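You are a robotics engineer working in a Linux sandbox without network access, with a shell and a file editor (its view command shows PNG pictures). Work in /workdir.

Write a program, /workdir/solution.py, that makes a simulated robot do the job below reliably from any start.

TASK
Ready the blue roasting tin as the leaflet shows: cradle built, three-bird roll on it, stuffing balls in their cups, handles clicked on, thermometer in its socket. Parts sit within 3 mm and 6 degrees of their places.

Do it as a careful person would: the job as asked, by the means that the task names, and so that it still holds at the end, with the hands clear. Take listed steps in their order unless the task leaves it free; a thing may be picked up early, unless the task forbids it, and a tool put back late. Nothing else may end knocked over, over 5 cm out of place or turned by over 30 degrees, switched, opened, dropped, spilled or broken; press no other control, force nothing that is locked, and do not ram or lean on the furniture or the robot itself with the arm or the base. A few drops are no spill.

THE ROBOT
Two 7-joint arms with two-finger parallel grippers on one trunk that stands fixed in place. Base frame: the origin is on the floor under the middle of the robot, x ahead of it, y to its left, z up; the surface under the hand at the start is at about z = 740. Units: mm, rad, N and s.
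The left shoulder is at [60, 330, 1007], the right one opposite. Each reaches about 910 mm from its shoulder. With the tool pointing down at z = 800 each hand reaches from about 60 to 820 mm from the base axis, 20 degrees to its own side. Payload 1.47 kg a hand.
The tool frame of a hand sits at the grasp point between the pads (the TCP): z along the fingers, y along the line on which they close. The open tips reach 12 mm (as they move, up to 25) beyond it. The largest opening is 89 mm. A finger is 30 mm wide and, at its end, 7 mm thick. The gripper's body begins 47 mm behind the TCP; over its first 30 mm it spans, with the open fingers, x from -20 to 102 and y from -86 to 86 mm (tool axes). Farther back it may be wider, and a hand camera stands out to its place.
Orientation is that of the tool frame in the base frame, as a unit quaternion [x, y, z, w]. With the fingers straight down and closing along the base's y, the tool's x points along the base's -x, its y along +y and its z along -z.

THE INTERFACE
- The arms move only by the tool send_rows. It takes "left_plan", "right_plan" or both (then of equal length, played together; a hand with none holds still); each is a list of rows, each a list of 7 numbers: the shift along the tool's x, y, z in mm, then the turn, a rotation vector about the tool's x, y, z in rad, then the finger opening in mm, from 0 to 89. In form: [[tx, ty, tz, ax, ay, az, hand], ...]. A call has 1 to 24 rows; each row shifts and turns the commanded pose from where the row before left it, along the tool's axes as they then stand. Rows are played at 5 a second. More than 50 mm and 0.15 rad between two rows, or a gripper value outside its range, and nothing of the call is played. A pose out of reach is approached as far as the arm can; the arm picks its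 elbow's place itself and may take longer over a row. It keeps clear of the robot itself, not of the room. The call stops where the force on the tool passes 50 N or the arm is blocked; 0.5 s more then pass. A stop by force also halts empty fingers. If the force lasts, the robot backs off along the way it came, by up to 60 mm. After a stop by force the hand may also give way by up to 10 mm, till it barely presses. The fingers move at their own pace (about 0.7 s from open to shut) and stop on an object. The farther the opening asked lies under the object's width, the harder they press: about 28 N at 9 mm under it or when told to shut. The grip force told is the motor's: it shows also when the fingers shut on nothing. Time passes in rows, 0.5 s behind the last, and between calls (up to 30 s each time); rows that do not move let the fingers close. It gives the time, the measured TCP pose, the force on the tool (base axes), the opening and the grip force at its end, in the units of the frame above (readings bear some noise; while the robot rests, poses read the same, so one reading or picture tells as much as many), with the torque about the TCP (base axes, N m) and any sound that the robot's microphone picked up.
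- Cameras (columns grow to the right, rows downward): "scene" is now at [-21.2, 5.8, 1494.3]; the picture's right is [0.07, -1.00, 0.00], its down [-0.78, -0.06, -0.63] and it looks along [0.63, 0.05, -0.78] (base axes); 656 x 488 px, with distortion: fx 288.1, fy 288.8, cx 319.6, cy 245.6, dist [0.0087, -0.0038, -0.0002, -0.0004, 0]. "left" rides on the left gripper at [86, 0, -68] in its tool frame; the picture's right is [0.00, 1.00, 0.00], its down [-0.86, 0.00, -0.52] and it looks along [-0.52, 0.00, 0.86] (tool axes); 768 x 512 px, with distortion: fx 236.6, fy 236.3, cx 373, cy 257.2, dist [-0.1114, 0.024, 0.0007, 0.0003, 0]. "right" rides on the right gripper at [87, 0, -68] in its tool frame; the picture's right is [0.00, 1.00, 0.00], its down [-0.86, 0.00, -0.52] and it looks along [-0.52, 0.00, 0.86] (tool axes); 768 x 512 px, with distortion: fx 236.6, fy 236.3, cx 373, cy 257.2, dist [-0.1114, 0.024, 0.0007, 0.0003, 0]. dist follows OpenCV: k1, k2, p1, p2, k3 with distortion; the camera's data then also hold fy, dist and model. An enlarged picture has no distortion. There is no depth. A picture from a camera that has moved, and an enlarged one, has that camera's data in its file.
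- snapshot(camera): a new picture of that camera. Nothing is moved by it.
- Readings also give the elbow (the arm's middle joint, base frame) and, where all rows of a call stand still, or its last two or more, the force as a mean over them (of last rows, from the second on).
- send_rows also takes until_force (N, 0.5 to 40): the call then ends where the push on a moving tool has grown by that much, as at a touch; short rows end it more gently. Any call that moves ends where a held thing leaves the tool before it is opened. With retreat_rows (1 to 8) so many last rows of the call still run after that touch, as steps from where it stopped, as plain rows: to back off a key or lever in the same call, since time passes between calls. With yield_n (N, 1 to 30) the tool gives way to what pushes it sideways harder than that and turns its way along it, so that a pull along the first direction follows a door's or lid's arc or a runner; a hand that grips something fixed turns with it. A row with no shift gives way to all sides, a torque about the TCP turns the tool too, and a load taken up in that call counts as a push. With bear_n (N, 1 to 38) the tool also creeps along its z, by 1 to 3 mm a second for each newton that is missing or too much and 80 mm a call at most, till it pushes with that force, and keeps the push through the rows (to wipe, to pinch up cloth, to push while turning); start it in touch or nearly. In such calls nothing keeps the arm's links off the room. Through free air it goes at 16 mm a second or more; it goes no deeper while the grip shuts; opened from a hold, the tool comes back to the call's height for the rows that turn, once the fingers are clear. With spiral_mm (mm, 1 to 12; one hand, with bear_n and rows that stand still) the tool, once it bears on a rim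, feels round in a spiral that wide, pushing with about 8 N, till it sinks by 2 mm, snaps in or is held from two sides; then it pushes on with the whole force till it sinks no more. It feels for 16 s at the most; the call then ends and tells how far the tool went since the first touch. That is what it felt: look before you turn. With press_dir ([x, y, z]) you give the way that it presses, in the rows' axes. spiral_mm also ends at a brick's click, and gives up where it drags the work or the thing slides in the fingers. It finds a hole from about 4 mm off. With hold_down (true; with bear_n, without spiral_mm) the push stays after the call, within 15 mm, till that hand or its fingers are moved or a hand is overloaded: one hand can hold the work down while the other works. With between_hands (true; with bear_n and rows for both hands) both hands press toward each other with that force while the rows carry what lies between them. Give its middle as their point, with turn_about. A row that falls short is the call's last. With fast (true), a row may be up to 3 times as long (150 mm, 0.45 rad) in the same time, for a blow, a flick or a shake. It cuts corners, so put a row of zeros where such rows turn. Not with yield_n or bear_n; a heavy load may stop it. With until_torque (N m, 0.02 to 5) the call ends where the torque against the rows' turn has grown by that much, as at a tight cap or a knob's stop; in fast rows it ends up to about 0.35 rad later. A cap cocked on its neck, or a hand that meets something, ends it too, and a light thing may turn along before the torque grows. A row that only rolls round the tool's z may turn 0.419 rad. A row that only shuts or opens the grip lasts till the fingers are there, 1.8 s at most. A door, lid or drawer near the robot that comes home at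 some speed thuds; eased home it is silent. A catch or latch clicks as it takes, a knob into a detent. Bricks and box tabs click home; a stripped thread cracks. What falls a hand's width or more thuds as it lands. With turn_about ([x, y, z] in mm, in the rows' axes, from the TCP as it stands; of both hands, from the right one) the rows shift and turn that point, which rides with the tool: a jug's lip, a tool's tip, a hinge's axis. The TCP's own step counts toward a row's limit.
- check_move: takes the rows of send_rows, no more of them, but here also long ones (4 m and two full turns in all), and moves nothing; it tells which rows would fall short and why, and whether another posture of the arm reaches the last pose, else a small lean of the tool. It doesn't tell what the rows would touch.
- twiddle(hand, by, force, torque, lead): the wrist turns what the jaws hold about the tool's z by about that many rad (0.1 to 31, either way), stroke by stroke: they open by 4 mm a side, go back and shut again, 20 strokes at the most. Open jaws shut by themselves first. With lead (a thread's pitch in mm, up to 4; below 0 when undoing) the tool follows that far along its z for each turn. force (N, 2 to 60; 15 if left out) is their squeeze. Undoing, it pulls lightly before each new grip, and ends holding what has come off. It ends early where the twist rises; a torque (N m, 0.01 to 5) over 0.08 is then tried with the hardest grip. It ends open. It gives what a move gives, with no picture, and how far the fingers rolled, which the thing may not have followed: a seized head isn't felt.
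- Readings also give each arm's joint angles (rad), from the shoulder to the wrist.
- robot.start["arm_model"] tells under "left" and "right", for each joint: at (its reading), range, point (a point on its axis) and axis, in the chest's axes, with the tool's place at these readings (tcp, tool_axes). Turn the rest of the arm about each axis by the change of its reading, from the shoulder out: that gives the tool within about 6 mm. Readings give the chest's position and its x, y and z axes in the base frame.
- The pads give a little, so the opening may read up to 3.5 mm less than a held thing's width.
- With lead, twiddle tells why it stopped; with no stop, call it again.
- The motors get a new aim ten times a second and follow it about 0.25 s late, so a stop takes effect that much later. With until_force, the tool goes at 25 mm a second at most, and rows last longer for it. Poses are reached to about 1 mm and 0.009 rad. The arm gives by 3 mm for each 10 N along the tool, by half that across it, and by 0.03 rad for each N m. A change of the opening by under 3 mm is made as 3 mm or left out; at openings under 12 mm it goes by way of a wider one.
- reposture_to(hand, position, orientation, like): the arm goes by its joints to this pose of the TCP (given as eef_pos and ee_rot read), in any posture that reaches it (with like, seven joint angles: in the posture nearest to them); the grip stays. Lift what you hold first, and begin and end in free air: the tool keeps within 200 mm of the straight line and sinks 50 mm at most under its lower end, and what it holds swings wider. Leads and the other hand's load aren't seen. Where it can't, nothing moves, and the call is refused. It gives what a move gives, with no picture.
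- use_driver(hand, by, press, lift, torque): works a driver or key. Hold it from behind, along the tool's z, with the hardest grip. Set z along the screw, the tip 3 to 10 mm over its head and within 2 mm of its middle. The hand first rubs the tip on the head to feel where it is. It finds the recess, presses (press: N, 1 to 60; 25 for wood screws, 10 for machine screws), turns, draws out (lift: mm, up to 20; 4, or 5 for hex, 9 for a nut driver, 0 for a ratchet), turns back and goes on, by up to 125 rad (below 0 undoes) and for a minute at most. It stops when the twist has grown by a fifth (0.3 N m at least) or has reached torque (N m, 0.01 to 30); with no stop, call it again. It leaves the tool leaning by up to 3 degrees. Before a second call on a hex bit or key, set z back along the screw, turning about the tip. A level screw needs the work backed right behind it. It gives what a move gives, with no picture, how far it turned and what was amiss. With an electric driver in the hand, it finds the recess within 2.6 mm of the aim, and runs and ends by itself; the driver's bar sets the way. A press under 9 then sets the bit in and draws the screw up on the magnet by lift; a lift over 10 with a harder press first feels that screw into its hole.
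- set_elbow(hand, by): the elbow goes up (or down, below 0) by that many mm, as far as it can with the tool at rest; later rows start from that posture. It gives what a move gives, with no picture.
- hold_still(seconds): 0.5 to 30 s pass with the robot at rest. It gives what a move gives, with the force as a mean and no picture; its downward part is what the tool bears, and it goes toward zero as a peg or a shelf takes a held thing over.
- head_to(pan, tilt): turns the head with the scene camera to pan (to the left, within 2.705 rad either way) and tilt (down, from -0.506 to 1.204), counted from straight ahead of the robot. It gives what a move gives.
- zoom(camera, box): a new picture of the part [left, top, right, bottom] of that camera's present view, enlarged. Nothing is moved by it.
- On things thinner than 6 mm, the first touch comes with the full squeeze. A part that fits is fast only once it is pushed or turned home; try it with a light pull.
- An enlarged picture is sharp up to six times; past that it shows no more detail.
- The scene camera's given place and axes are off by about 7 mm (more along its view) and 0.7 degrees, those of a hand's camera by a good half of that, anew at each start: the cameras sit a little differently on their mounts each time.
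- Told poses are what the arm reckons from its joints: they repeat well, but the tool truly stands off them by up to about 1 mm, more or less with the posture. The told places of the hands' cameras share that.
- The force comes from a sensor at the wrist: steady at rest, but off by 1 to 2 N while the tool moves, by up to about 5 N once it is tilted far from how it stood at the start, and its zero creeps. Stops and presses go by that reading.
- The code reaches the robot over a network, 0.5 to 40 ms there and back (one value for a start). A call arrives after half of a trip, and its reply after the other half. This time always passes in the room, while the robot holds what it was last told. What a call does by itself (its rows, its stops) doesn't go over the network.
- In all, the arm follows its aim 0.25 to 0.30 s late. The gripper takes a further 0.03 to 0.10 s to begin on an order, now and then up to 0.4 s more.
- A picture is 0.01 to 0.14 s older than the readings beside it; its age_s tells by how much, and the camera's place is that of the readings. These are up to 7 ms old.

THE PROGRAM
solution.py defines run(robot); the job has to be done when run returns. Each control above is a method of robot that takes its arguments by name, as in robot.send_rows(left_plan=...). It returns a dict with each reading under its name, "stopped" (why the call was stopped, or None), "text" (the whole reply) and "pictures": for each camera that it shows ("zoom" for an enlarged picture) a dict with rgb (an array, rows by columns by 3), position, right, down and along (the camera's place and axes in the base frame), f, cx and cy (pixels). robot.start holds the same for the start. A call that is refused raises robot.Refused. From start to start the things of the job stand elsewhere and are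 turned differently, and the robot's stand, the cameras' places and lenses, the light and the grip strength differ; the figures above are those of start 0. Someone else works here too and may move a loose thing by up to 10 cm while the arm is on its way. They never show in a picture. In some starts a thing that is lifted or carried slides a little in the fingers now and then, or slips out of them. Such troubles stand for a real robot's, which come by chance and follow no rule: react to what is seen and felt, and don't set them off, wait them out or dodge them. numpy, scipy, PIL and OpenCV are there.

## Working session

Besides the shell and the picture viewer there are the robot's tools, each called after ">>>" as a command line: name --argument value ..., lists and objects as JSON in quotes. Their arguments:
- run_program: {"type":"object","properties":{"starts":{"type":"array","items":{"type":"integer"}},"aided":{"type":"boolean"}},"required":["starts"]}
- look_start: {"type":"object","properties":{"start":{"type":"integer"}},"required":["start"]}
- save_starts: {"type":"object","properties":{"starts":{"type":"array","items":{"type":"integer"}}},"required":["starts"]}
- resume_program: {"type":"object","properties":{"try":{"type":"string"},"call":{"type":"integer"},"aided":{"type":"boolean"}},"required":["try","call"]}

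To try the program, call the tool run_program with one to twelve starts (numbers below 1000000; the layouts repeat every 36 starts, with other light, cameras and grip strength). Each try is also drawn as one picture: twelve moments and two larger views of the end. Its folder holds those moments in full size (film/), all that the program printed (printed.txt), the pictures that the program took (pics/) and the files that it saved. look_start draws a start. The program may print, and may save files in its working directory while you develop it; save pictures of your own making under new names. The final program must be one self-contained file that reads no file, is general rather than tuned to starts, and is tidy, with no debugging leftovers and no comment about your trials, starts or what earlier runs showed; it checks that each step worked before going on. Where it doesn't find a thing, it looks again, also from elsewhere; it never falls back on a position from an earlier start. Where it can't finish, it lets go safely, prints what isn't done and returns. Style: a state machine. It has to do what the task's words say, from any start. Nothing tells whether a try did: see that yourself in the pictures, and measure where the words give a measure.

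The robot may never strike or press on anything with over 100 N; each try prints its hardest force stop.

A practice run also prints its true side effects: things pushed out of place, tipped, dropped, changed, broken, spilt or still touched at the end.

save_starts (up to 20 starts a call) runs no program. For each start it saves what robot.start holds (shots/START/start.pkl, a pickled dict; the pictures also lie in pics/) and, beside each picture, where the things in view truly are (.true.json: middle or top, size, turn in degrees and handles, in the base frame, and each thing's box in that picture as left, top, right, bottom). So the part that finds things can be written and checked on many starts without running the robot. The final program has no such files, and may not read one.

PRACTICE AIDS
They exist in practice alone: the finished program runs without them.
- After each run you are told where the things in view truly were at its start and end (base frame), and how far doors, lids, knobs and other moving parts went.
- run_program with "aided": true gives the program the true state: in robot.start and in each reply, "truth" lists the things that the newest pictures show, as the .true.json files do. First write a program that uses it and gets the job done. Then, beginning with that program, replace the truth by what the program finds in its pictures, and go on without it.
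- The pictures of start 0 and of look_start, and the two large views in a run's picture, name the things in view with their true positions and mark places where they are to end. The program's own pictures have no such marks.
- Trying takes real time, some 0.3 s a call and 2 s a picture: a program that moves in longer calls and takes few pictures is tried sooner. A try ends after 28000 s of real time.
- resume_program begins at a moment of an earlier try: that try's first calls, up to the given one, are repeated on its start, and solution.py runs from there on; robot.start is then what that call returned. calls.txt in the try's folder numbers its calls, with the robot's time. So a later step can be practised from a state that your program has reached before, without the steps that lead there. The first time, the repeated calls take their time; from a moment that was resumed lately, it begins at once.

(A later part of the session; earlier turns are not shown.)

```bash
cd /workdir; cat src/60_world.py; cat src/70_plan.py
```

```text
# ---------------------------------------------------------------- what is known about the table

class Setback(Exception):
    """A step didn't work out."""


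class World:
    """Poses are in the base frame, but that of the held part is in the tool frame.

    doubts are finds that a close look did not bear out. sightings counts close looks at the tin where it now stands."""

    def __init__(self, hands=()):
        self.hands, self.steps = hands, leaflet_steps()
        self.room = Thing(ROOM, flat(230, 570, TABLE, 0))
        self.tin = self.tray = self.stand = self.held = None
        self.leaflets, self.racks, self.loose, self.doubts = [], {}, [], []
        self.lumps, self.cached, self.sightings = np.zeros((0, 3)), (None, None), 0

    @property
    def places(self):
        return [place for step in self.steps for place in step]

    @property
    def placed(self):
        return [place.part for place in self.places if place.part]

    def due(self):
        """The next place to fill: of the empty ones in the first unfinished step, the hardest to reach."""
        def distance(place):
            return min(np.linalg.norm((self.tin.pose @ place.pose)[:3, 3] - shoulder(side)) for side in (1, -1))

        empty = ([place for place in step if not place.part] for step in self.steps)
        return max(next(filter(None, empty), []), key=distance, default=None)

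    def missing(self, kind):
        return kind.count - sum(thing.kind is kind for thing in (*self.placed, *self.loose, self.held) if thing)

    def mistakes(self):
        return [thing for thing in self.doubts if sum(overlap(thing, other) for other in self.doubts) > 1]

    def things(self, without=None):
        things = self.room, *self.leaflets, *self.racks.values(), self.tin, self.tray, self.stand, *self.placed, *self.loose
        return [thing for thing in things if thing and thing is not without]

    def clutter(self, without=None):
        things = self.things(without)
        state = (len(self.lumps), *(thing.pose.tobytes() for thing in things))
        if state != self.cached[0]:
            self.cached = state, Clutter(np.concatenate([self.lumps] + [thing.skin for thing in things]))
        return self.cached[1]

    def bounds(self):
        """The corners of the part of the table on which the kit may lie."""
        return self.room.pose[:2, 3] + [10, -980], self.room.pose[:2, 3] + [770, -10]

    def in_tin(self, point):
        return (np.abs(carry(inverse(self.tin.pose), point)[:2]) < (148, 108)).all()

    def floor(self, point):
        on_tray = self.tray and (np.abs(carry(inverse(self.tray.pose), point)[:2]) < 116).all()
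        return TABLE + TIN_FLOOR * bool(on_tray or self.in_tin(point))

    def move_tin(self, T):
        self.tin.pose = flat(*T[:2, 3], TABLE, yaw_of(T))
        for place in self.places:
            if place.part:
                place.part.pose = self.tin.pose @ place.pose

    def install(self, thing, place):
        self.loose.remove(thing)
        place.part, thing.pose = thing, self.tin.pose @ place.pose

    def shade(self, pictures, thing):
        """Tells the pictures what may stand between them and the thing."""
        near = [other for other in self.things(thing) if np.linalg.norm(other.pose[:3, 3] - thing.pose[:3, 3]) < 290]
        for picture in pictures:
            picture.screens = [*picture.fingers, *(solid for other in near for solid in other.solids)]
            if self.held and picture.fingers and thing.kind not in (self.held.kind, self.held.kind.squashed):
                picture.screens += list(self.held.kind.shape.solids_at(picture.tool @ self.held.pose))

    def fit(self, pictures, thing, *spans):
        """The thing's pose by close pictures, or None if they don't bear it out. A later span has to fit clearly better."""
        kind, best, needed = thing.kind, None, thing.kind.proof
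        self.shade(pictures, thing)
        for span in spans:
            T, proof = kind.locate(pictures, thing.pose, span)
            log("  fit", kind.name, pv(T), "moved", untwist(inverse(thing.pose) @ T), "proof", proof)  #dev
            _FITS.append((kind.name, [p.number for p in pictures], [p.pose for p in pictures], T, proof))  #dev
            if proof > needed:
                best, needed = T, proof + 0.07
        return best

    def find_room(self, picture, span):
        T, proof = locate([picture], ROOM.shape, self.room.pose, [span, span, 0, 0, 0, 0], 1.0)
        log("room", pv(T), proof)  #dev
        if proof < 0.2:
            raise Setback("the table's edges are not in sight")
        return T

    def find_leaflets(self, view):
        T, proof = locate([view.picture], LEAFLET.shape, self.room.pose @ shift(608, -430), [100, 100, 0, 0, 0, 3], 1.5)
        log("leaflet", pv(T), proof)  #dev
        if proof < 0.4:
            raise Setback("the leaflet is not in sight")
        self.leaflets = [Thing(LEAFLET, T), Thing(LEAFLET, T @ shift(-12, -715))]

    def find_tin(self, view):
        if self.tin and self.in_view(view, self.tin, 1.5):
            return
        found = view.hunt(TIN, *self.bounds(), wipe=False)
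        if not found:
            raise Setback("the tin is not in sight")
        ends, self.sightings = [found[0].pose @ flip for flip in HALF_TURNS], 0
        if self.placed:
            self.move_tin(min(ends, key=lambda T: apart(T, self.tin.pose)[1]))
        else:
            self.tin = Thing(TIN, max(ends, key=lambda T: support([view.picture], TIN.shape, T)))
        log("tin", pv(self.tin.pose))  #dev

    def share_shown(self, pictures, thing):
        """How much of the thing's outline is in these pictures and not hidden by something else."""
        def count(framed):
            return sum(len(picture.outline(thing.kind.shape, thing.pose, framed=framed)[0]) for picture in pictures)

        self.shade(pictures, thing)
        shown = count(True)
        for picture in pictures:
            picture.screens = []
        return shown / max(count(False), 1)

    def in_view(self, view, thing, share):
        """Whether the view shows the thing about where it is thought to be, with that share of the usual proof."""
        self.shade([view.whole], thing)
        proof = locate([view.whole], thing.kind.shape, thing.pose, level_span(thing.pose, 5, 0), 1.0)[1]
        log("  in view", thing.kind.name, pv(thing.pose), proof)  #dev
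        return bool(proof > share * thing.kind.proof)

    def forget_absent(self, view):
        self.loose = [thing for thing in self.loose
                      if self.share_shown([view.whole], thing) < 0.5 or self.in_view(view, thing, 0.7)]

    def hunt(self, view, kind, count=1):
        things = view.hunt(kind, *self.bounds(), count, self.loose + self.mistakes()) if count > 0 else []
        for thing in things:
            height = thing.pose[2, 3] + self.floor(thing.pose[:3, 3]) - TABLE
            thing.pose[:3, 3] = view.picture.at_height(view.picture.project(thing.pose[:3, 3]), height)
            log("  found", kind.name, pv(thing.pose))  #dev
        return things

    def find_parts(self, view):
        """Adds the loose parts that the view shows clearly to those that are known. Returns those that need a close look."""
        for thing in (*self.leaflets, self.tin, *self.placed, *self.loose):
            view.cover(thing)
        self.tray = self.tray or next(iter(view.hunt(TRAY, *self.bounds(), wipe=False)), None)
        self.stand = self.stand or next(iter(self.hunt(view, STAND)), None)
        if self.stand:
            view.cover(self.stand)
        for kind in (ROLL, BALL, HANDLE):
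            self.loose += self.hunt(view, kind, self.missing(kind))
        for kind, rack in RACKS.items():
            for row in self.hunt(view, rack.row, self.missing(kind) // kind.count):
                self.racks[kind] = Thing(rack.kind, row.pose)
                self.loose += [Thing(kind, row.pose @ slot) for slot in rack.slots]
        suspects = [thing for kind in RACKS for thing in self.hunt(view, kind, self.missing(kind))]
        for thing in filter(None, (self.tray, *self.racks.values())):
            view.cover(thing)
        lumps = view.lumps()
        self.lumps = lumps[lumps[:, 0] > self.bounds()[0][0]]
        view.wipe(morph(view.masks["tinted"] | view.masks["brown"], cv2.MORPH_DILATE, 9))
        if self.missing(THERMOMETER):
            suspects += self.hunt(view, THERMOMETER, 2)
            suspects += [Thing(THERMOMETER, self.stand.pose @ IN_STAND)] if self.stand else []
        return suspects

    def verify(self, pictures, place, tolerance):
        """Measures a part against its place. One that is off counts as loose again, and one that isn't seen as lost.

        A ball gets more leeway: it can't rest just beside the play that its cup allows."""
        thing = place.part
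        spans = [[6, 6, 1, 0, 0, 0]] if thing.kind is BALL else [[6, 6, 0, 0, 0, 3], [6, 6, 6, 3, 3, 3]]
        T = self.fit(pictures, thing, *spans)
        log("placed", thing.kind.name, None if T is None else untwist(inverse(thing.pose) @ T))  #dev
        if T is not None:
            miss = np.linalg.norm((T - thing.pose)[:3, 3] * [1, 1, 0.6])
            if miss < tolerance + (thing.kind is BALL) or thing.kind is HANDLE:
                return True
            thing.pose = T
            self.loose.append(thing)
        place.part = None
        return False

    def verify_shown(self, pictures, kinds, tolerance):
        for place in self.places:
            if place.part and place.kind in kinds and self.share_shown(pictures, place.part) > 0.65:
                self.verify(pictures, place, tolerance)

    def adopt(self):
        """Counts loose parts as placed that already sit in a place of the present step."""
        step = next((step for step in self.steps if not all(place.part for place in step)), [])
        for place, thing in itertools.product(step, self.loose):
            if not place.part and thing.kind is place.kind and thing.kind is not HANDLE and thing in self.loose:
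                twins = self.tin.pose @ place.pose @ np.array(place.kind.twins)
                if any(distance < 1.5 and angle < 8 for distance, angle in (apart(T, thing.pose) for T in twins)):
                    self.install(thing, place)

    def take_stock(self, pictures):
        """Checks the known parts against close pictures; those that have gone count as missing."""
        for thing in list(self.loose):
            if self.share_shown(pictures, thing) > 0.65:
                T = self.fit(pictures, thing, level_span(thing.pose, 6, 4, 2, 1))
                if T is None:
                    self.loose.remove(thing)
                else:
                    thing.pose = T

    def could_lie(self, thing):
        """Whether the thing would rest on the table or on something known, rather than be sunk in or float."""
        lowest, (low, high) = thing.skin[:, 2].min() - TABLE, self.bounds()
        if (thing.pose[:2, 3] < low - 10).any() or (thing.pose[:2, 3] > high + 10).any():
            return False
        return -4 < lowest < 8 or (lowest > 0 and self.clutter().gap_to(thing.skin) < 6)

    def find_strays(self, pictures, kind, point, reach, certainty):
        """Adds the missing parts of a kind that the pictures show for certain within reach of point. Returns likely ones."""
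        while self.missing(kind):
            found = strays(self, pictures, kind, point, reach)
            log("strays", kind.name, [(pv(t.pose), round(float(p), 2)) for t, p in found[:4]])  #dev
            if not found or found[0][1] < certainty:
                return [thing for thing, proof in found[:2] if proof > kind.proof]
            thing = found[0][0]
            _FITS.append((kind.name, [p.number for p in pictures], [p.pose for p in pictures], thing.pose, found[0][1]))  #dev
            self.loose.append(thing)
            self.lumps = self.lumps[cKDTree(thing.skin[:, :2]).query(self.lumps[:, :2])[0] > 25]
        return []


def strays(world, pictures, kind, point, reach):
    """Things of a kind that would account for what the known things leave unexplained, with their proof, the best first."""
    known, leads = world.things(), []
    rests = [T for some in kind.rests.values() for T in some] + list(kind.tumbles)
    for picture in pictures:
        picture.screens = [*picture.fingers, *(solid for board in world.leaflets for solid in board.solids)]
        view = Overview(from_above([picture], point - reach - 130, point + reach + 130))
        view.picture.screens = picture.screens
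        view.picture = view.picture.without(known)
        for board in world.leaflets:
            view.cover(board)
        leads += view.leads(kind, kind.colour or "edges", rests, point[:2] - reach, point[:2] + reach, True)[:15]
    views, tried, found = [picture.without(known) for picture in pictures], [], []
    for _, T in sorted(leads, key=lambda lead: -lead[0]):
        if len(tried) < 12 and not any(distance < 10 and angle < 15 for distance, angle in (apart(T, S) for S in tried)):
            tried.append(T)
            T, proof = kind.locate(views, T, level_span(T, 12, 6, 20, 12), 1.0)
            if proof > 0.7 * kind.proof:
                found.append(max((T, proof), kind.locate(views, T, level_span(T, 5, 5, 5, 10)), key=lambda find: find[1]))
    things, others = [], [other for other in world.loose + world.placed if other.kind is kind]
    for T, proof in sorted(found, key=lambda find: -find[1]):
        thing = Thing(kind, T)
        if world.could_lie(thing) and not any(apart(other.pose, T)[0] < 5 for other in others):
            things.append((thing, proof))
            others.append(thing)
    return things


# ---------------------------------------------------------------- choosing grips and paths

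HOVER, LEAST_ROOM = 70.0, 0.6


@dataclass(eq=False)
class Move:
    """One hand takes a thing with the tool at pick, and lets go of it with the tool at put.

    place is None where the thing is only shifted, and grip too where the fingers, open by opening, only drag it."""

    hand: Hand
    thing: Thing
    grip: Grip
    opening: float
    pick: np.ndarray
    put: np.ndarray
    place: Place = None
    shifts: bool = True


def backed(T, by=HOVER):
    return T @ shift(0, 0, -by)


class Options:
    """Tool poses for one end of a move, by grip, site and twin. The room round one is checked once it is a favourite.

    The fingers open by spread beyond the grip's width, and the tool needs room to rise by lift."""

    def __init__(self, hand, holds, sites, clutter_at, spread, lift=50):
        self.hand, self.holds, self.clutter_at, self.spread, self.lift = hand, holds, clutter_at, spread, lift
        self.poses = poses = sites @ np.array([grip.pose for grip in holds])[:, None, None]
        lean = np.degrees(np.arccos(np.clip(-poses[..., 2, 2], -1, 1)))
        heights = sites[..., 2, 3] - sites[..., 2, 3].min(-1, keepdims=True)
        self.costs = np.where(lean < 62, 0.03 * lean + 0.5 * heights, np.inf)
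        for variants in (poses, backed(poses), raised(poses, lift)):
            able = np.isfinite(self.costs)
            self.costs[able] += strain(hand.side, variants[able]) / 3
        for T in hand.failures:
            self.costs += 6 * (np.abs(poses - T).max(-2) @ [25, 25, 25, 1] < 9)
        self.checked = np.zeros(self.costs.shape, bool)

    def best(self):
        return self.costs.reshape(len(self.costs), -1).min(1)

    def favourite(self, k):
        return (k, *np.unravel_index(self.costs[k].argmin(), self.costs.shape[1:]))

    def settled(self, k):
        """Whether the favourite with grip k has been checked before; checks it otherwise."""
        index = self.favourite(k)
        if self.checked[index]:
            return True
        T, clutter, shut, room = self.poses[index], self.clutter_at(index[1]), self.holds[k].width, 12.0
        wide, risen = shut + self.spread, raised(T, self.lift)
        for pose, gap in ((T, wide), (T, shut), (backed(T, 20), wide), (backed(T), wide), (raised(T, 0.4 * self.lift), shut),
                          (risen, shut)):
            room = clutter.round_hand(pose, gap, room) if room > LEAST_ROOM else room
        for pose in (T, backed(T), risen):
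            room = min(room, clutter.round_arm(self.hand.side, pose) / 2) if room > LEAST_ROOM else room
        self.costs[index] += 6 / room - 6 / 12 if room > LEAST_ROOM else np.inf
        self.checked[index] = True
        return False


def best_pair(pairs):
    """Of pairs of Options (picks and puts, one pair a hand, the first preferred) the easiest two poses with the same grip.

    Returns the hand, the grip, the site's number and the two poses; None if there are none."""
    holds = pairs[0][0].holds
    extras = np.add.outer(0.7 * np.arange(len(pairs)), [grip.cost for grip in holds])
    totals = np.array([picks.best() + puts.best() for picks, puts in pairs]) + extras
    while np.isfinite(totals.min()):
        choice, k = np.unravel_index(totals.argmin(), totals.shape)
        picks, puts = pairs[choice]
        if all(options.settled(k) for options in sorted((puts, picks), key=lambda options: options.costs.size)):
            pick = picks.favourite(k)
            return picks.hand, holds[k], pick[1], picks.poses[pick], puts.poses[puts.favourite(k)]
        totals[choice, k] = picks.costs[k].min() + puts.costs[k].min() + extras[choice, k]
    return None


def plan_move(world, hands, things, goals, rough=False):
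    """The easiest way to take one of the things to one of the goal poses, or None."""
    kind = things[0].kind
    holds = [grip for grip in kind.grips if rough or not grip.rough]
    starts = np.array([thing.pose for thing in things])[:, None] @ np.array(kind.twins)
    round_thing = functools.cache(lambda k: world.clutter(things[k]))
    round_goal = world.clutter(things[0] if len(things) == 1 else None)
    found = best_pair([(Options(hand, holds, starts, round_thing, kind.margin),
                        Options(hand, holds, np.array(goals)[None], lambda _: round_goal, kind.slack)) for hand in hands])
    if found is None:
        return None
    hand, grip, site, pick, put = found
    return Move(hand, things[site], grip, grip.width + kind.margin, pick, put)


def plan_put(world, hand, width, goals):
    """The best of the goal poses for the thing that the hand holds, or None."""
    held, clutter = world.held, world.clutter()
    puts = Options(hand, [Grip(inverse(held.pose), width)], np.array(goals)[None], lambda _: clutter,
                   held.kind.slack)
    while np.isfinite(puts.best()[0]):
        if puts.settled(0):
            return goals[puts.favourite(0)[2]]
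    return None


def seats(world, place):
    """All the poses in which a part may be let go of at its place."""
    twins = place.kind.twins
    if place.kind is BALL:
        twins = [raised(T, by) for T in spins(Z, (90, 98, 82), HALF_TURNS) for by in (0, 5, 9)]
    return world.tin.pose @ raised(place.pose, place.drop) @ np.array(twins)


def free_spots(world, without=None):
    """Spots on the free table in front of the robot, the handiest first."""
    xs, ys = np.arange(max(world.bounds()[0][0] + 60, 300), 640, 20), np.arange(-300, 400, 20)
    spots = np.array([spot for spot in itertools.product(xs, ys) if world.floor((*spot, 0)) == TABLE])
    spots = spots[cKDTree(world.clutter(without).points[:, :2]).query(spots)[0] > 45]
    return spots[np.argsort(np.linalg.norm((spots - [400, 0]) * [1, 1.3], axis=1))]


def rest_spots(world, thing, lay, count=14):
    """Poses in which the thing could be laid down on the free table in that way."""
    kind, low = thing.kind, world.bounds()[0]
    taken, chosen, poses = cKDTree(world.clutter(thing).points[:, :2]), [], []
    yaws = np.arange(0, 360 if lay[2, 2] < 0.9 else kind.period or 1, 30)
    for spot in free_spots(world, thing):
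        if len(chosen) < count and all(np.linalg.norm(spot - other) > 50 for other in chosen):
            turned = [flat(*spot, TABLE, yaw) @ lay for yaw in yaws]
            turned = [T for T in turned if taken.query(carry(T, kind.shape.skin[::5])[:, :2])[0].min() > 25
                      and carry(T, kind.shape.skin)[:, 0].min() > low[0] + 25]
            chosen, poses = chosen + [spot] * bool(turned), poses + turned
    return poses


def plan_relay(world, hands, things, goals):
    """A move to a spot on the table from which the goals are reached: at once, or by way of the kind's earlier lays."""
    kind = things[0].kind
    for remove, lay in enumerate(kind.lays):
        stops, reached = [Thing(kind, T) for T in rest_spots(world, things[0], lay)], []
        for _ in range(4):
            onward = plan_move(world, world.hands, stops, goals, rough=remove > 0) if stops and len(goals) else None
            if not onward:
                break
            reached += list(onward.thing.pose @ np.array(kind.twins))
            move = plan_move(world, hands, things, reached[-len(kind.twins):], rough=True)
            if move:
                return move
            stops.remove(onward.thing)
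        goals = reached
    return None


@functools.cache
def hooks():
    """Poses of the shut fingers just behind a handle, down at the floor or only over its upper edge.

    The origin is on the floor, and x points into the handle's side."""
    outline, poses = Shape(1.5), []
    for (low, high), k in itertools.product(finger_boxes(0)[:3], (1, -1)):
        outline.box(low * [1, k, 1], high * [1, k, 1], edges=True)
    for lean, bearing, yaw in itertools.product((5, 16, 27, 36, 44, 51), range(0, 360, 30), range(0, 360, 30)):
        T = tool_pose((0, 0, 0), yaw, lean * turn(Z, bearing)[:2, 0])
        for height, play in ((2.5, 3), (9, 1.5)):
            points = carry(T, outline.points)
            lowest = points[:, 2].min()
            points = points[points[:, 2] < lowest + 16 - height]
            front = points[points[:, 0] > points[:, 0].max() - 1.5]
            if front[:, 2].min() < lowest + 3 or np.ptp(points[:, 0]) < 50:
                pose = shift(-play - points[:, 0].max(), -front[:, 1].mean(), height - lowest) @ T
                poses.append(Grip(pose, 0, 0.05 * (20 - np.ptp(front[:, 1])) + 0.03 * np.ptp(points[:, 0]) + 0.2 * height))
    return poses


def pushed(thing, contact, step):
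    """Where a thing on the floor goes when a point of it is pushed along by a short step."""
    lever = contact - thing.pose[:3, 3]
    spread = thing.kind.shape.skin.var(0).sum()
    angle = np.degrees(np.cross(lever, step)[2] / (spread + lever[:2] @ lever[:2]))
    return Thing(thing.kind, flat(*contact + step, angle) @ shift(*-contact) @ thing.pose)


def shoves(world, thing):
    """For each place at a handle's sides and ends: its pose, the poses to which it could be pushed, and what each gains."""
    clutter, spot = world.clutter(thing), free_spots(world)[0]
    base = flat(*thing.pose[:2, 3], world.floor(thing.pose[:3, 3]), yaw_of(thing.pose))
    faces = [flat(along, -9, 0, 90) for along in (0, 25, -25, 52, -52)] + [shift(-66)]
    least = min(clutter.gap_to(thing.skin) - 0.5, 4)

    def remoteness(thing):
        return np.linalg.norm(thing.skin[:, :2] - spot, axis=1).mean() - 2 * min(clutter.gap_to(thing.skin), 12)

    for face in (base @ twin @ face for twin in HALF_TURNS for face in faces):
        ends, gains = [], []
        for skew in (0, 20, -20):
            step, moved = 10 * (face @ turn(Z, skew))[:3, 0], thing
            for count in range(1, 9):
                moved = pushed(moved, face[:3, 3] + (count - 1) * step, step)
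                if clutter.gap_to(moved.skin) < least or apart(moved.pose, thing.pose)[1] > 35:
                    break
                gain = remoteness(thing) - remoteness(moved)
                if gain > 4:
                    ends, gains = ends + [shift(*(count + 0.3) * step) @ face], gains + [gain]
        if ends:
            yield face, np.array(ends), np.array(gains)


def plan_drag(world, hands, things):
    """A move that sets the shut fingers against one of the handles and brings it toward free room, or None."""
    choices = [(thing, *shove) for thing in things for shove in shoves(world, thing)]
    for thing, face, ends, gains in sorted(choices, key=lambda choice: -choice[-1].max()):
        clutter = world.clutter(thing)
        pairs = [[Options(hand, hooks(), sites, lambda _: clutter, 0, 0) for sites in (face[None, None], ends[None])]
                 for hand in hands]
        for _, puts in pairs:
            puts.costs -= 0.08 * gains
        found = best_pair(pairs)
        if found:
            hand, _, _, pick, put = found
            if clutter.round(hand.side, (pick + put) / 2, 0) > LEAST_ROOM:
                return Move(hand, thing, None, 0, pick, put)
    return None


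def plan_step(world, hands, things, place):
    """A move straight to the place, or else one that makes such a move possible."""
    goals = seats(world, place)
    move = plan_move(world, hands, things, goals)
    if move:
        move.place, move.shifts = place, False
    move = move or plan_relay(world, hands, things, goals)
    return move or (plan_drag(world, hands, things) if place.kind is HANDLE else None)


def within_reach(side, T):
    """T, drawn in toward the shoulder as far as the arm needs."""
    inward = unit((shoulder(side) - T[:3, 3]) * [1, 1, 0])
    poses = np.array([shift(*(inward * by)) @ T for by in range(0, 200, 10)])
    return poses[(posture(side, poses)[0][:, 3] > 0.66).argmax()]


def detours(side, A, B):
    """Ways from A to B as lists of stops: straight, then over ever higher arches, then round by chance."""
    def lifted(T, height):
        return within_reach(side, raised(T, height - T[2, 3])) if height > T[2, 3] else T

    for height in (0, 850, 875, 900, 930, 970):
        yield [A, lifted(A, height), lifted(B, height), B]
    random = np.random.default_rng(0)
    for k in range(400):
        stops = []
        for near, far in ((A, B), (B, A)):
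            T = (near if random.random() < 0.7 else far).copy()
            T[:3, 3] = near[:3, 3] + (far - near)[:3, 3] * random.uniform(0, 0.5)
            scatter = (30 + k / 3) * random.normal([-0.4, -0.4 * side, 0.8], 0.7)
            scatter[2] = max(scatter[2], min(A[2, 3], B[2, 3]) - T[2, 3])
            stops.append(within_reach(side, shift(*scatter) @ T))
        yield [A, *stops, B]


def plan_path(hand, goal, clutter, load=None):
    """Straight legs from the hand's pose to goal that keep clear, or None. load: points on what the hand holds."""
    def room(T):
        space = clutter.round(hand.side, T, max(hand.opening, hand.gap), 16)
        if load is not None:
            points = carry(T, load)
            space = min(space, clutter.gap_to(points), points[:, 2].min() - TABLE)
        return space

    def passable(path):
        if np.abs(np.diff(posture(hand.side, path)[0], axis=0)).max() > 0.6:
            return False
        if np.isinf(strain(hand.side, path[2:], 0.15)).any():
            return False
        needs = np.min([0.7 * space - 1 + 0.08 * np.linalg.norm(path[:, :3, 3] - T[:3, 3], axis=1)
                        for T, space in ends], 0)
        return all(room(path[k]) >= min(needs[k], 14) for k in np.random.default_rng(0).permutation(len(path)))

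    ends = [(T, room(T)) for T in (hand.aim, goal)]
    for stops in detours(hand.side, hand.aim, goal):
        legs = [sweep(hand.side, A, B) for A, B in zip(stops, stops[1:]) if A is not B]
        if passable(np.concatenate(legs)):
            return legs
    return None


def stretches(legs):
    """The legs, cut up and grouped so that the tool turns only a little in each group: the elbow drifts as it turns."""
    groups = [[]]
    for leg in legs:
        first, *others = np.array_split(leg, int(sum(apart(A, B)[1] for A, B in zip(leg, leg[1:])) / 50) + 1)
        groups[-1].append(first)
        groups += [[piece] for piece in others]
    return groups


def viewpoint(hand, clutter, point, distance, twist_by=0.0):
    """A pose from which the hand's camera sees the point, the camera's side turned by twist_by from outward."""
    outward = unit((point - shoulder(hand.side))[:2])
    yaw = np.degrees(np.arctan2(outward[1], outward[0])) + twist_by
    for farther, lean, slant in itertools.product((0, 40, 90), (0, 15, 30), (26, 13, 0)):
        T = tool_pose((0, 0, 0), yaw, outward * lean)
        ray = carry(T @ turn(Y, -slant), Z)
        T = shift(*(point - (distance + farther) * ray - carry(T, hand.camera_on_tool[:3, 3]))) @ T
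        if strain(hand.side, T) < 3 and clutter.round(hand.side, T, hand.opening) > 18:
            return T
    return None
```

```bash
cd /workdir; sed -n 1,330p src/80_job.py
```

```text
# ---------------------------------------------------------------- the job

PATIENCE, TOLERANCE = 8, 2.1
PATIENCE = 5  #dev
ROUND_THE_TIN = [(0, 0), (-240, 130), (-240, -130), (0, 280), (0, -280), (170, 130), (170, -130), (-240, 360), (-240, -360)]
PROBES = [(0.0, 0.0)] + [radius * turn(Z, angle)[:2, 0] for radius, step in ((1.6, 60), (3.1, 36))
                         for angle in range(0, 360, step)]


class State(Enum):
    START = auto()
    CALIBRATE = auto()
    SURVEY = auto()
    SEARCH = auto()
    CONFIRM = auto()
    CHOOSE = auto()
    AIM = auto()
    DRAG = auto()
    GRASP = auto()
    LIFT = auto()
    CARRY = auto()
    SEAT = auto()
    RELEASE = auto()
    CLICK = auto()
    CHECK = auto()
    INSPECT = auto()
    RECOVER = auto()
    FINISH = auto()
    DONE = auto()


def round_about(thing, margin):
    """Points that frame a thing in a picture."""
    skin = thing.kind.shape.skin
    return carry(thing.pose, list(itertools.product(*zip(skin.min(0) - margin, skin.max(0) + margin))))


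def squared_up(T):
    """The pose (tool frame) of a part, once the pads have centred it and pressed its sides flat against them."""
    normal = T[:3, np.abs(T[1, :3]).argmax()]
    out = twist([0, 0, 0, *np.degrees(np.cross(normal * np.sign(normal[1]), Y))]) @ T
    out[:3, 3] = T[:3, 3]
    return out


class Job:
    """The state machine. Each state is a method that returns the next state; a Setback leads to RECOVER.

    setbacks, and shifts of parts on the table, are counted since the last part went in. seen is the held part's pose as
    the hand's camera last had it. leads are spots near which a missing part may be, and suspects may be such parts."""

    def __init__(self, robot):
        self.robot = robot
        self.hands = [Hand(robot, "left"), Hand(robot, "right")]
        self.scene = Camera(robot, "scene")
        self.world = World(tuple(self.hands))
        self.move = self.seen = self.trouble = None
        self.calibrated, self.setbacks, self.shifts = False, 0, 0
        self.inspections, self.leads, self.suspects = [], [], []

    def run(self, state=State.START):
        while state is not State.DONE:
            log("==", state.name); checkpoint(self, state)  #dev
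            try:
                state = getattr(self, state.name.lower())()
            except Exception as setback:
                if not isinstance(setback, Setback): import traceback; traceback.print_exc()  #dev
                log("SETBACK", setback); print("setback in", state.name, setback)  #dev
                self.trouble, state = setback, State.FINISH if state is State.RECOVER else State.RECOVER

    # ------------------------------------------------------------ moving and looking

    @property
    def hand(self):
        return self.hands[0]

    def use(self, hand):
        """Makes this the working hand, with the other one out of the way."""
        if hand is not self.hand:
            self.park()
            self.world.move_tin(self.world.tin.pose @ inverse(self.hand.bias) @ hand.bias)
            self.hands.reverse()

    def swing(self, goal):
        if not self.hand.swing_to(goal):
            raise Setback("the arm was stopped on its way")

    def park(self):
        if not self.hand.parked:
            self.travel(self.hand.gate)
            self.swing(self.hand.rest)
            self.hand.parked = True

    def travel(self, goal):
        """Takes the working hand to goal on a clear path, and brings an elbow that has drifted back up."""
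        hand, held, clutter = self.hand, self.world.held, self.world.clutter()
        if hand.parked:
            hand.parked = False
            self.swing(hand.gate)
        if goal is hand.aim:
            return
        legs = plan_path(hand, goal, clutter, carry(held.pose, held.kind.shape.skin[::2]) if held else None)
        if legs is None:
            raise Setback("there is no clear way for the arm")
        for stretch in stretches(legs):
            if not hand.follow(stretch, 160 if held else 220):
                raise Setback("the arm was stopped on its way")
            drift = np.linalg.norm(hand.elbow - posture(hand.side, hand.aim)[1])
            if drift > np.clip(clutter.round_arm(hand.side, hand.aim) - 20, 25, 70):
                hand.swing_to(hand.aim)

    def overview(self):
        self.park()
        pose, pictures = camera_pose(self.scene.lens), []
        for xs, ys in itertools.product(((150, 530), (530, 930)), ((-520, -140), (-140, 240), (240, 640))):
            pictures.append(self.scene.picture(pose, list(itertools.product(xs, ys, (TABLE, TABLE + 40)))))
        return Overview(from_above(pictures, (120, -560), (1000, 700)))

    def beside(self, hover, step):
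        """A free pose about step (tool axes) from hover, on either side; hover itself if there is none."""
        hand, clutter = self.hand, self.world.clutter()
        poses = (raised(hover, up) @ shift(*np.multiply(step, share)) for up in (0, 20) for share in (1, -1, 0.6, -0.6))
        return next((T for T in poses if strain(hand.side, T) < 9 and clutter.round(hand.side, T, hand.opening) > 12),
                    hover)

    def look(self, points, *poses):
        pictures = []
        for T in poses:
            self.travel(T)
            pictures.append(self.hand.picture(points))
        return pictures

    def find_tin_in(self, picture, span):
        T = self.world.fit([picture], self.world.tin, span)
        if T is None:
            raise Setback("the tin isn't where it was")
        return T

    def sight_tin(self, pictures):
        """Blends these pictures into what is known of the tin's pose (if it has moved, they alone count).

        The cameras' poses are then shifted to match, so that the pictures measure against the tin."""
        world = self.world
        T = world.fit(pictures, world.tin, [6, 6, 1, 0.2, 0.2, 2])
        if T is None or support(pictures, TIN.shape, T) < 0.45:
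            raise Setback("the tin isn't where it was")
        change = untwist(inverse(world.tin.pose) @ T)
        world.sightings = 1 if np.linalg.norm(change[:2]) > 4 or abs(change[5]) > 1.2 else world.sightings + 1
        world.move_tin(world.tin.pose @ twist(change * max(1 / world.sightings, 0.4)))
        for picture in pictures:
            picture.pose = world.tin.pose @ inverse(T) @ picture.pose

    # ------------------------------------------------------------ states: getting to know the table

    def start(self):
        for hand in self.hands:
            hand.parked = hand.parked or (hand.swing_to(hand.gate) and hand.swing_to(hand.rest))
        view = self.overview()
        self.world.room.pose = self.world.find_room(view.picture, 170)
        self.world.find_leaflets(view)
        self.world.find_tin(view)
        return State.CALIBRATE

    def calibrate(self):
        """Corrects the mounts of all cameras by their views of the tin, and measures where the side wall stands."""
        world, tin, reckoned = self.world, self.world.tin, {}
        corner = carry(world.room.pose, [(-40, 40, 0), (-40, -400, 0), (550, 40, 0)])
        for hand in world.hands:
            self.use(hand)
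            hand.opening, views = 89.0, []
            for distance, twist_by in ((280, 0), (240, 75), (240, -75)):
                T = viewpoint(hand, world.clutter(), tin.pose[:3, 3], distance, twist_by)
                if T is not None:
                    picture, = self.look(np.r_[round_about(tin, 25), carry(T, FINGERS.points)], T)
                    slide = 18 if views else 48
                    views.append((picture, self.find_tin_in(picture, [slide, slide, 16, 0.7, 0.7, 3])))
                    world.move_tin(views[-1][1])
            if not views:
                raise Setback("the tin is out of reach")
            fingers = finger_views([picture for picture, _ in views])
            hand.camera.mount, off, tip = calibrate(
                (TIN.shape, [20, 20, 0, 0.2, 0.2, 3], [(picture, tin.pose, T) for picture, T in views]),
                (FINGERS, [0.3, 0.3, 0.3, 0, 0, 0], fingers))
            proofs = [support([picture], TIN.shape, tin.pose @ off) for picture, _ in views]
            proofs.append(np.mean([support([picture], FINGERS, tool @ tip) for picture, tool, _ in fingers]))
            log("mount", hand.name, untwist(hand.camera.mount), pv(tin.pose @ off), "tip", tip[:3, 3], np.round(proofs, 2))  #dev
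            if min(proofs) < 0.45 or np.linalg.norm(tip[:3, 3]) > 5:
                raise Setback("the views of the tin and of the fingers don't agree")
            world.move_tin(tin.pose @ off)
            hand.move_tip(tip)
            reckoned[hand] = tin.pose
            if hand.side > 0:
                world.room.pose = world.find_room(*self.look(corner, hand.gate), 45)
        for hand in world.hands:
            hand.bias = inverse(tin.pose) @ reckoned[hand]
        self.park()
        of_tin, of_room = (self.scene.picture(camera_pose(self.scene.lens), points) for points in (round_about(tin, 50), corner))
        self.scene.mount, *_ = calibrate(
            (TIN.shape, [0.3, 0.3, 0.3, 0.05, 0.05, 0.1], [(of_tin, tin.pose, self.find_tin_in(of_tin, [48, 48, 0, 0, 0, 3]))]),
            (ROOM.shape, [1, 1, 0.3, 0, 0, 0.1], [(of_room, world.room.pose, world.find_room(of_room, 45))]))
        log("mount scene", untwist(self.scene.mount))  #dev
        self.calibrated, world.sightings = True, 1
        return State.SURVEY

    def survey(self):
        world, view = self.world, self.overview()
        world.find_leaflets(view)
        world.find_tin(view)
        world.forget_absent(view)
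        self.suspects += world.find_parts(view)
        self.leads += list(world.tin.pose[:2, 3] + ROUND_THE_TIN)
        return State.CARRY if world.held else State.CHOOSE

    def look_round(self, point, distance, frame):
        """Pictures of the points in frame, from several sides of point, with the handiest hand; none if it is out of reach."""
        for hand in sorted(self.hands, key=lambda hand: np.linalg.norm(point - shoulder(hand.side)) - 150 * (hand is self.hand)):
            poses = [viewpoint(hand, self.world.clutter(), point, distance, twist_by) for twist_by in (65, 0, -65)]
            poses = [T for T in poses if T is not None]
            if len(poses) > 1:
                self.use(hand)
                hand.opening = 89.0
                return self.look(frame, *poses)
        return []

    @property
    def certainty(self):
        """The proof at which a part that was missing counts as found."""
        return 0.52 - 0.02 * self.setbacks

    def search(self):
        """Looks at the table round the next lead, for all that is missing or has shifted."""
        world, point = self.world, np.r_[self.leads.pop(0)[:2], TABLE]
        pictures = self.look_round(point, 290, point + list(itertools.product((-170, 170), (-170, 170), [0])))
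        if pictures:
            log("searching", point, [p.number for p in pictures]); _SEARCHES.append((_plain(self, {}, self.robot), point, [(p.number, p.pose, p.tool, p.fingers) for p in pictures])); pickle.dump(_SEARCHES, open("searches.pkl", "wb"))  #dev
            world.take_stock(pictures)
            for kind in PARTS:
                self.suspects += world.find_strays(pictures, kind, point, 190, self.certainty + 0.08)
        return State.CHOOSE

    def confirm(self):
        """Takes a close look at what may be a missing part."""
        thing = self.suspects.pop(0)
        point = thing.pose[:3, 3]
        pictures = self.look_round(point, 230, round_about(thing, 35)) if self.world.missing(thing.kind) else []
        if pictures:
            log("searching", point, [p.number for p in pictures], "close", thing.kind.name); _SEARCHES.append((_plain(self, {}, self.robot), point, [(p.number, p.pose, p.tool, p.fingers) for p in pictures])); pickle.dump(_SEARCHES, open("searches.pkl", "wb"))  #dev
            self.world.find_strays(pictures, thing.kind, point, 35, self.certainty)
        return State.CHOOSE

    def choose(self):
        world = self.world
        if self.suspects:
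            return State.CONFIRM
        if self.leads and any(map(world.missing, PARTS)):
            return State.SEARCH
        world.adopt()
        place, self.leads = world.due(), []
        stage = place and place.kind
        if stage in (ROLL, HANDLE, None) and stage not in self.inspections:
            self.inspections.append(stage)
            return State.INSPECT
        if not place:
            return State.FINISH
        if world.missing(place.kind):
            raise Setback(f"a {place.kind.name} is not in sight")
        if self.shifts > PATIENCE:
            raise Setback(f"shifting the {place.kind.name} doesn't bring it within reach")
        things = [thing for thing in world.loose if thing.kind is place.kind]
        astray = [thing for thing in things if world.in_tin(thing.pose[:3, 3])]
        self.move = plan_step(world, self.hands, astray or things, place) or plan_step(world, self.hands, things, place)
        if not self.move:
            self.lose_sight_of((astray or things)[0], "can't be brought to its place")
        log("move", self.move.hand.name, place.kind.name, pv(self.move.pick), "->", pv(self.move.put), self.move.place is not None)  #dev
        return State.AIM

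    # ------------------------------------------------------------ states: taking a part

    def lose_sight_of(self, thing, why="isn't where it was"):
        self.world.loose.remove(thing)
        self.world.doubts.append(thing)
        self.leads.append(thing.pose[:3, 3])
        raise Setback(f"the {thing.kind.name} {why}")

    def aim(self):
        world, thing, hover = self.world, self.move.thing, backed(self.move.pick)
        self.use(self.move.hand)
        self.hand.opening = self.move.opening
        pictures = self.look(round_about(thing, 22), self.beside(hover, thing.kind.sidestep), hover)
        T = world.fit(pictures, thing, level_span(thing.pose, 10, 6, 3, 1), level_span(thing.pose, 6, 4, 6, 8))
        if T is None:
            self.lose_sight_of(thing)
        thing.pose = T
        planned, self.move = self.move, plan_step(world, [self.hand], [thing], world.due())
        if not self.move or (planned.grip and not self.move.grip):
            self.shifts += 1
            return State.CHOOSE
        return State.GRASP if self.move.grip else State.DRAG

    def approach(self):
        """Brings the open fingers to the move's pick pose, with a last look at the part on the way."""
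        hand, move, thing = self.hand, self.move, self.move.thing
        hand.opening = move.opening
        if max(apart(hand.aim, backed(move.pick))) > 8:
            self.travel(backed(move.pick))
        hand.go(backed(move.pick, 32))
        pictures = [hand.picture(round_about(thing, 15))]
        if self.world.share_shown(pictures, thing) > 0.35:
            T = self.world.fit(pictures, thing, level_span(thing.pose, 8, 5))
            if T is None or apart(T, thing.pose)[0] > 4:
                hand.go(backed(move.pick))
                self.lose_sight_of(thing)
        if hand.feel(move.pick, 15, 4) and hand.pose[2, 3] > move.pick[2, 3] + (1.5 if move.grip else 5.5):
            hand.go(backed(move.pick))
            raise Setback("the fingers met something on their way down")

    def drag(self):
        hand, move = self.hand, self.move
        self.approach()
        for _ in range(6):
            if not hand.feel(raised(move.put, hand.aim[2, 3] - move.put[2, 3]), 25, 14):
                break
        hand.go(backed(hand.aim))
        self.world.loose.remove(move.thing)
        self.leads.append(move.put[:3, 3])
        self.shifts += 1
        return State.SURVEY

    def grasp(self):
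        world, hand, move, kind = self.world, self.hand, self.move, self.move.thing.kind
```

```bash
cd /workdir; sed -n 330,610p src/80_job.py
```

```text
        world, hand, move, kind = self.world, self.hand, self.move, self.move.thing.kind
        self.approach()
        if move.grip.sink and not hand.stopped:
            hand.feel(backed(move.pick, -move.grip.sink), 3, 1.5)
        if kind.squeeze:
            hand.pinch(move.grip.width - kind.bite, kind.squeeze)
        else:
            hand.open_to(move.grip.width - kind.bite)
        if not self.gripping():
            hand.open_to(move.opening)
            hand.go(backed(move.pick))
            raise Setback(f"the fingers missed the {kind.name}")
        world.loose.remove(move.thing)
        world.held = held = Thing(kind, inverse(hand.pose) @ move.pick @ inverse(move.grip.pose))
        log("held", untwist(held.pose @ move.grip.pose))  #dev
        held.pose[1, 3] = inverse(move.grip.pose)[1, 3]
        if kind in (FRAME, HANDLE):
            held.pose = squared_up(held.pose)
        if kind is not BALL:
            self.seen = self.fit_held(self.picture_held(), held.pose, (2.5, 1.5, 2.5), (0.7, 1.5, 0.7))
        return State.LIFT

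    def gripping(self):
        """Whether the fingers bear on the part. A light squeeze is noisy, so it is read twice before it counts as none."""
        hand = self.hand
        if hand.squeeze < 0.5:
            hand.play([hand.aim])
        return 2.5 < hand.gap < self.move.grip.width + 3 and hand.squeeze >= 0.5

    def picture_held(self):
        held = self.world.held
        return self.hand.picture(round_about(Thing(held.kind, self.hand.pose @ held.pose), 10))

    def fit_held(self, picture, pose, slides, turns):
        """The held part's pose in the tool frame as the picture has it, within slides and turns (tool axes) of pose."""
        kind, axes = self.world.held.kind, np.abs(pose[:3, :3].T).round(1)
        T = self.world.fit([picture], Thing(kind.squashed or kind, picture.tool @ pose), np.r_[axes @ slides, axes @ turns])
        if T is not None: log("  in hand", untwist(inverse(picture.tool) @ T @ self.move.grip.pose))  #dev
        return pose if T is None else inverse(picture.tool) @ T

    def has_slid(self):
        """Whether the held part has moved in the fingers since it was last seen; if so, its pose is corrected."""
        held = self.world.held
        if not self.gripping():
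            raise Setback(f"the {held.kind.name} has slipped out of the fingers")
        if held.kind is BALL:
            return False
        picture, shape = self.picture_held(), (held.kind.squashed or held.kind).shape
        poses = [self.seen, self.fit_held(picture, self.seen, (5, 0, 5), (0, 5, 0)),
                 self.fit_held(picture, self.seen, (15, 0, 15), (0, 25, 0))]
        proofs = [support([picture], shape, picture.tool @ pose) for pose in poses]
        log("  slid?", np.round(proofs, 2))  #dev
        now = poses[np.argmax(proofs - np.array([0, 0.08, 0.13]))]
        if now is self.seen:
            return False
        log("SLID", untwist(now @ inverse(self.seen))); print("slid", held.kind.name, untwist(now @ inverse(self.seen)).round(1))  #dev
        held.pose, self.seen = now @ inverse(self.seen) @ held.pose, now
        return True

    def lift(self):
        """Lifts the part. One that is caught, or is slipping but still held, is set down again to be taken afresh."""
        hand, held, low = self.hand, self.world.held, self.hand.aim
        if hand.go(raised(low, 50), 60):
            self.has_slid()
            return State.CARRY
        if not self.gripping():
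            raise Setback(f"the {held.kind.name} didn't come up")
        print("put back", held.kind.name); log("PUT BACK")  #dev
        hand.feel(low, 15, 2.5)
        held.pose, self.move.place = inverse(hand.pose) @ self.move.thing.pose, None
        return State.RELEASE

    # ------------------------------------------------------------ states: putting it in its place

    def goal_aside(self):
        """Where to lay the held part down on the table, or None."""
        world, move, held = self.world, self.move, self.world.held
        planned = move.put @ inverse(move.grip.pose)
        others = (rest_spots(world, Thing(held.kind, planned), lay) for lay in held.kind.lays)
        for spots in itertools.chain([[planned] * move.shifts], others):
            goals = [T @ twin for T in spots for twin in held.kind.twins]
            goal = plan_put(world, self.hand, move.grip.width, goals) if goals else None
            if goal is not None:
                return goal
        return None

    def carry(self):
        world, hand, move, held = self.world, self.hand, self.move, self.world.held
        seat = None if move.grip.rough else plan_put(world, hand, move.grip.width, seats(world, world.due()))
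        afresh = held.kind is not FRAME and self.setbacks % 3 == 2
        aside = self.goal_aside() if seat is None or afresh else None
        goal, move.place = (seat, world.due()) if aside is None else (aside, None)
        if goal is None:
            raise Setback(f"there is nowhere to put the {held.kind.name}")
        move.put = goal @ inverse(held.pose)
        self.travel(raised(move.put, 50))
        if move.place:
            on_tin = inverse(world.tin.pose) @ goal
            self.sight_tin([hand.picture(round_about(world.tin, 10))])
            goal = world.tin.pose @ on_tin
            if held.kind is HANDLE:
                goal = self.over_pegs(goal)
        if self.has_slid():
            return State.CARRY
        move.put = goal @ inverse(held.pose)
        return State.SEAT

    def over_pegs(self, goal):
        """A handle's goal, set over the pegs of its frame as they stand: a frame can lean in its slot."""
        world, hover = self.world, self.hand.aim
        frame = min((part for part in world.placed if part.kind is FRAME), key=lambda part: apart(part.pose, goal)[0])
        pictures = self.look(round_about(frame, 8), self.beside(hover, (0, 45, 0)), self.beside(hover, (0, -45, 0)))
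        self.travel(hover)
        T = world.fit(pictures, frame, [2, 2, 2, 0.3, 3, 0.6])
        if T is None:
            raise Setback("a frame isn't in its slot")
        return flat(*carry(T, (0, 0, 87))[:2], goal[2, 3], yaw_of(goal) + wrap(yaw_of(T) - yaw_of(frame.pose)))

    def seat(self):
        hand, move, kind = self.hand, self.move, self.world.held.kind
        entry = move.place.entry if move.place else 3
        if move.place and kind is FRAME:
            self.tip_in()
        elif move.place and kind in (HANDLE, THERMOMETER):
            self.enter(raised(move.put, entry + 3), 9)
        elif move.place and kind is BALL:
            if self.enter(raised(move.put, 24), 19):
                hand.feel(raised(move.put, 5), 3, 2)
        else:
            hand.settle(raised(move.put, entry + 4))
        if not (move.place and kind is HANDLE):
            hand.feel(raised(hand.aim, move.put[2, 3] - hand.aim[2, 3] - 2.5), *{BALL: (3, 2), ROLL: (3, 3)}.get(kind, (5, 5)))
        height = hand.pose[2, 3] - move.put[2, 3]
        log("seat height", height, "error", hand.pose[:2, 3] - move.put[:2, 3])  #dev
        if not self.gripping():
            raise Setback(f"the {kind.name} has slipped out of the fingers")
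        if move.place and height > (4 if kind is FRAME else 7):
            raise Setback(f"the {kind.name} doesn't go down into its place")
        if move.place and kind is THERMOMETER:
            deeper = (raised(move.put, -depth) for depth in (18, 12, 6))
            hand.feel(next((T for T in deeper if self.world.clutter().round_hand(T, hand.gap + 6) > 1.5), hand.aim), 8, 4)
        return State.RELEASE

    def enter(self, above, depth):
        """Lowers the held part from above by depth; where it is stopped, tries again to the side. True if it had to."""
        hand = self.hand
        for probe in PROBES:
            hand.settle(shift(*probe) @ above)
            if not hand.feel(raised(hand.aim, -depth), 3, 5):
                log("entered at", probe)  #dev
                return any(probe)
            hand.go(raised(hand.aim, above[2, 3] - hand.aim[2, 3]), 30)
            if not self.gripping():
                break
        raise Setback(f"the {self.world.held.kind.name} doesn't find its way in")

    def tip_in(self):
        """Enters a frame in its slot: one corner first, along to the slot's end, and then the other corner."""
        hand, held = self.hand, self.world.held
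        frame = self.move.put @ held.pose
        end = -np.sign(frame[:3, 1] @ (frame[:3, 3] - shoulder(hand.side)))

        def tool(inset, height, tilt):
            corner = shift(0, end * 57.8)
            return frame @ corner @ shift(0, -end * inset, height) @ turn(X, -end * tilt) @ inverse(held.pose @ corner)

        self.enter(tool(2.5, 23, 3.5), 8.5)
        correction = shift(*(hand.aim[:3, 3] - tool(2.5, 14.5, 3.5)[:3, 3]))
        hand.feel(correction @ tool(-1.5, 14.5, 3.5), 3, 2.5)
        correction = shift(*(hand.aim[:3, 3] - tool(0, 14.5, 3.5)[:3, 3]))
        hand.feel(correction @ tool(0, 14.5, 0), 6, 6)
        log("tipped in", correction[:3, 3], hand.pose[2, 3] - self.move.put[2, 3])  #dev

    def release(self):
        world, hand, move = self.world, self.hand, self.move
        move.thing.pose, world.held = hand.pose @ world.held.pose, None
        world.loose.append(move.thing)
        hand.open_to(move.grip.width + move.thing.kind.slack)
        hand.go(backed(hand.aim, 25), 40)
        hand.go(backed(hand.aim, 45))
        if move.place:
            return State.CLICK if move.thing.kind is HANDLE else State.CHECK
        self.shifts += 1
        self.setbacks += self.setbacks % 3 == 2
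        return State.CHOOSE

    def click(self):
        """Presses a handle home with the shut fingers: at its middle, and if need be toward each end."""
        hand, hover, handle = self.hand, self.hand.aim, self.move.thing
        lowest = carry(hover, (-13 * np.clip(10 * hover[2, 0], -1, 1), 0, fingertips(0)))
        hand.open_to(0)
        for along in (0, 35, -35):
            above = shift(*(carry(handle.pose, (along, 0, 12)) - lowest)) @ hover
            hand.go(above)
            clicked = hand.feel(raised(above, -14), 5, 4) and (hand.snapped or hand.press(32))
            log("click", clicked, hand.pose[2, 3] - above[2, 3])  #dev
            hand.go(above, 40)
            if clicked:
                break
        hand.opening = self.move.opening
        hand.go(hover)
        handle.pose = raised(handle.pose, -self.move.place.drop)
        if not clicked:
            raise Setback("the handle doesn't click on")
        return State.CHECK

    def check(self):
        hover, place = self.hand.aim, self.move.place
        self.world.install(self.move.thing, place)
        pictures = self.look(round_about(self.world.tin, 10), hover, self.beside(hover, place.kind.sidestep))
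        self.sight_tin(pictures)
        if not self.world.verify(pictures, place, TOLERANCE + 0.2 * self.setbacks):
            self.leads.append(self.world.tin.pose[:3, 3])
            raise Setback(f"the {place.kind.name} doesn't sit right")
        self.setbacks = self.shifts = 0
        return State.CHOOSE

    def inspect(self):
        """Another look at the uppermost parts, which only lie in their places and could have been shifted since."""
        world, hand = self.world, self.hand
        poses = (viewpoint(hand, world.clutter(), carry(world.tin.pose, (x, 0, 20)), 250) for x in (-50, 50))
        pictures = self.look(round_about(world.tin, 10), *(T for T in poses if T is not None))
        if pictures:
            self.sight_tin(pictures)
            bare = any(thing.kind is ROLL and not world.in_tin(thing.pose[:3, 3]) for thing in world.loose)
            topped = any(part.kind is HANDLE for part in world.placed)
            world.verify_shown(pictures, (FRAME, ROD) if bare else (ROLL, BALL), 4.2 if topped else 3.0)
            self.leads.append(world.tin.pose[:3, 3])
        return State.CHOOSE

    # ------------------------------------------------------------ states: trouble, and the end

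    def recover(self):
        world, hand = self.world, self.hand
        self.setbacks += 1
        if self.move:
            self.move.hand.failures += [self.move.put] if world.held else [self.move.pick]
        if not hand.parked and hand.aim[2, 3] < TABLE + 150:
            hand.feel(within_reach(hand.side, raised(hand.aim, 40)), 25, 15)
        dropped = world.held and not self.gripping()
        if dropped:
            print("LOST", world.held.kind.name, hand.pose[:3, 3].round(), _CALLS[0]); log("LOST", world.held.kind.name)  #dev
            world.held, self.leads = None, [hand.pose[:3, 3]]
        if self.setbacks > PATIENCE:
            return State.FINISH
        if not self.calibrated:
            return State.START
        if dropped:
            return State.INSPECT
        return State.CHOOSE if self.leads and not world.held else State.SURVEY

    def finish(self):
        world, hand = self.world, self.hand
        if world.held:
            with suppress(Exception):
                goal = self.goal_aside()
                self.travel(tool_pose((*free_spots(world)[0], 900), 0) if goal is None
                            else raised(goal @ inverse(world.held.pose), 30))
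            with suppress(Exception):
                if not hand.parked:
                    hand.feel(raised(hand.aim, TABLE - carry(hand.aim, world.held.skin)[:, 2].min()), 15, 4)
                    hand.open_to(self.move.opening)
                    hand.go(backed(hand.aim))
                    world.held = None
        with suppress(Exception):
            self.park()
        undone = Counter(place.kind.name for place in world.places if not place.part)
        if undone:
            print(f"Stopped because {self.trouble}. Not in place:", ", ".join(f"{n} x {name}" for name, n in undone.items()))
        return State.DONE


def run(robot):
    Job(robot).run()
```

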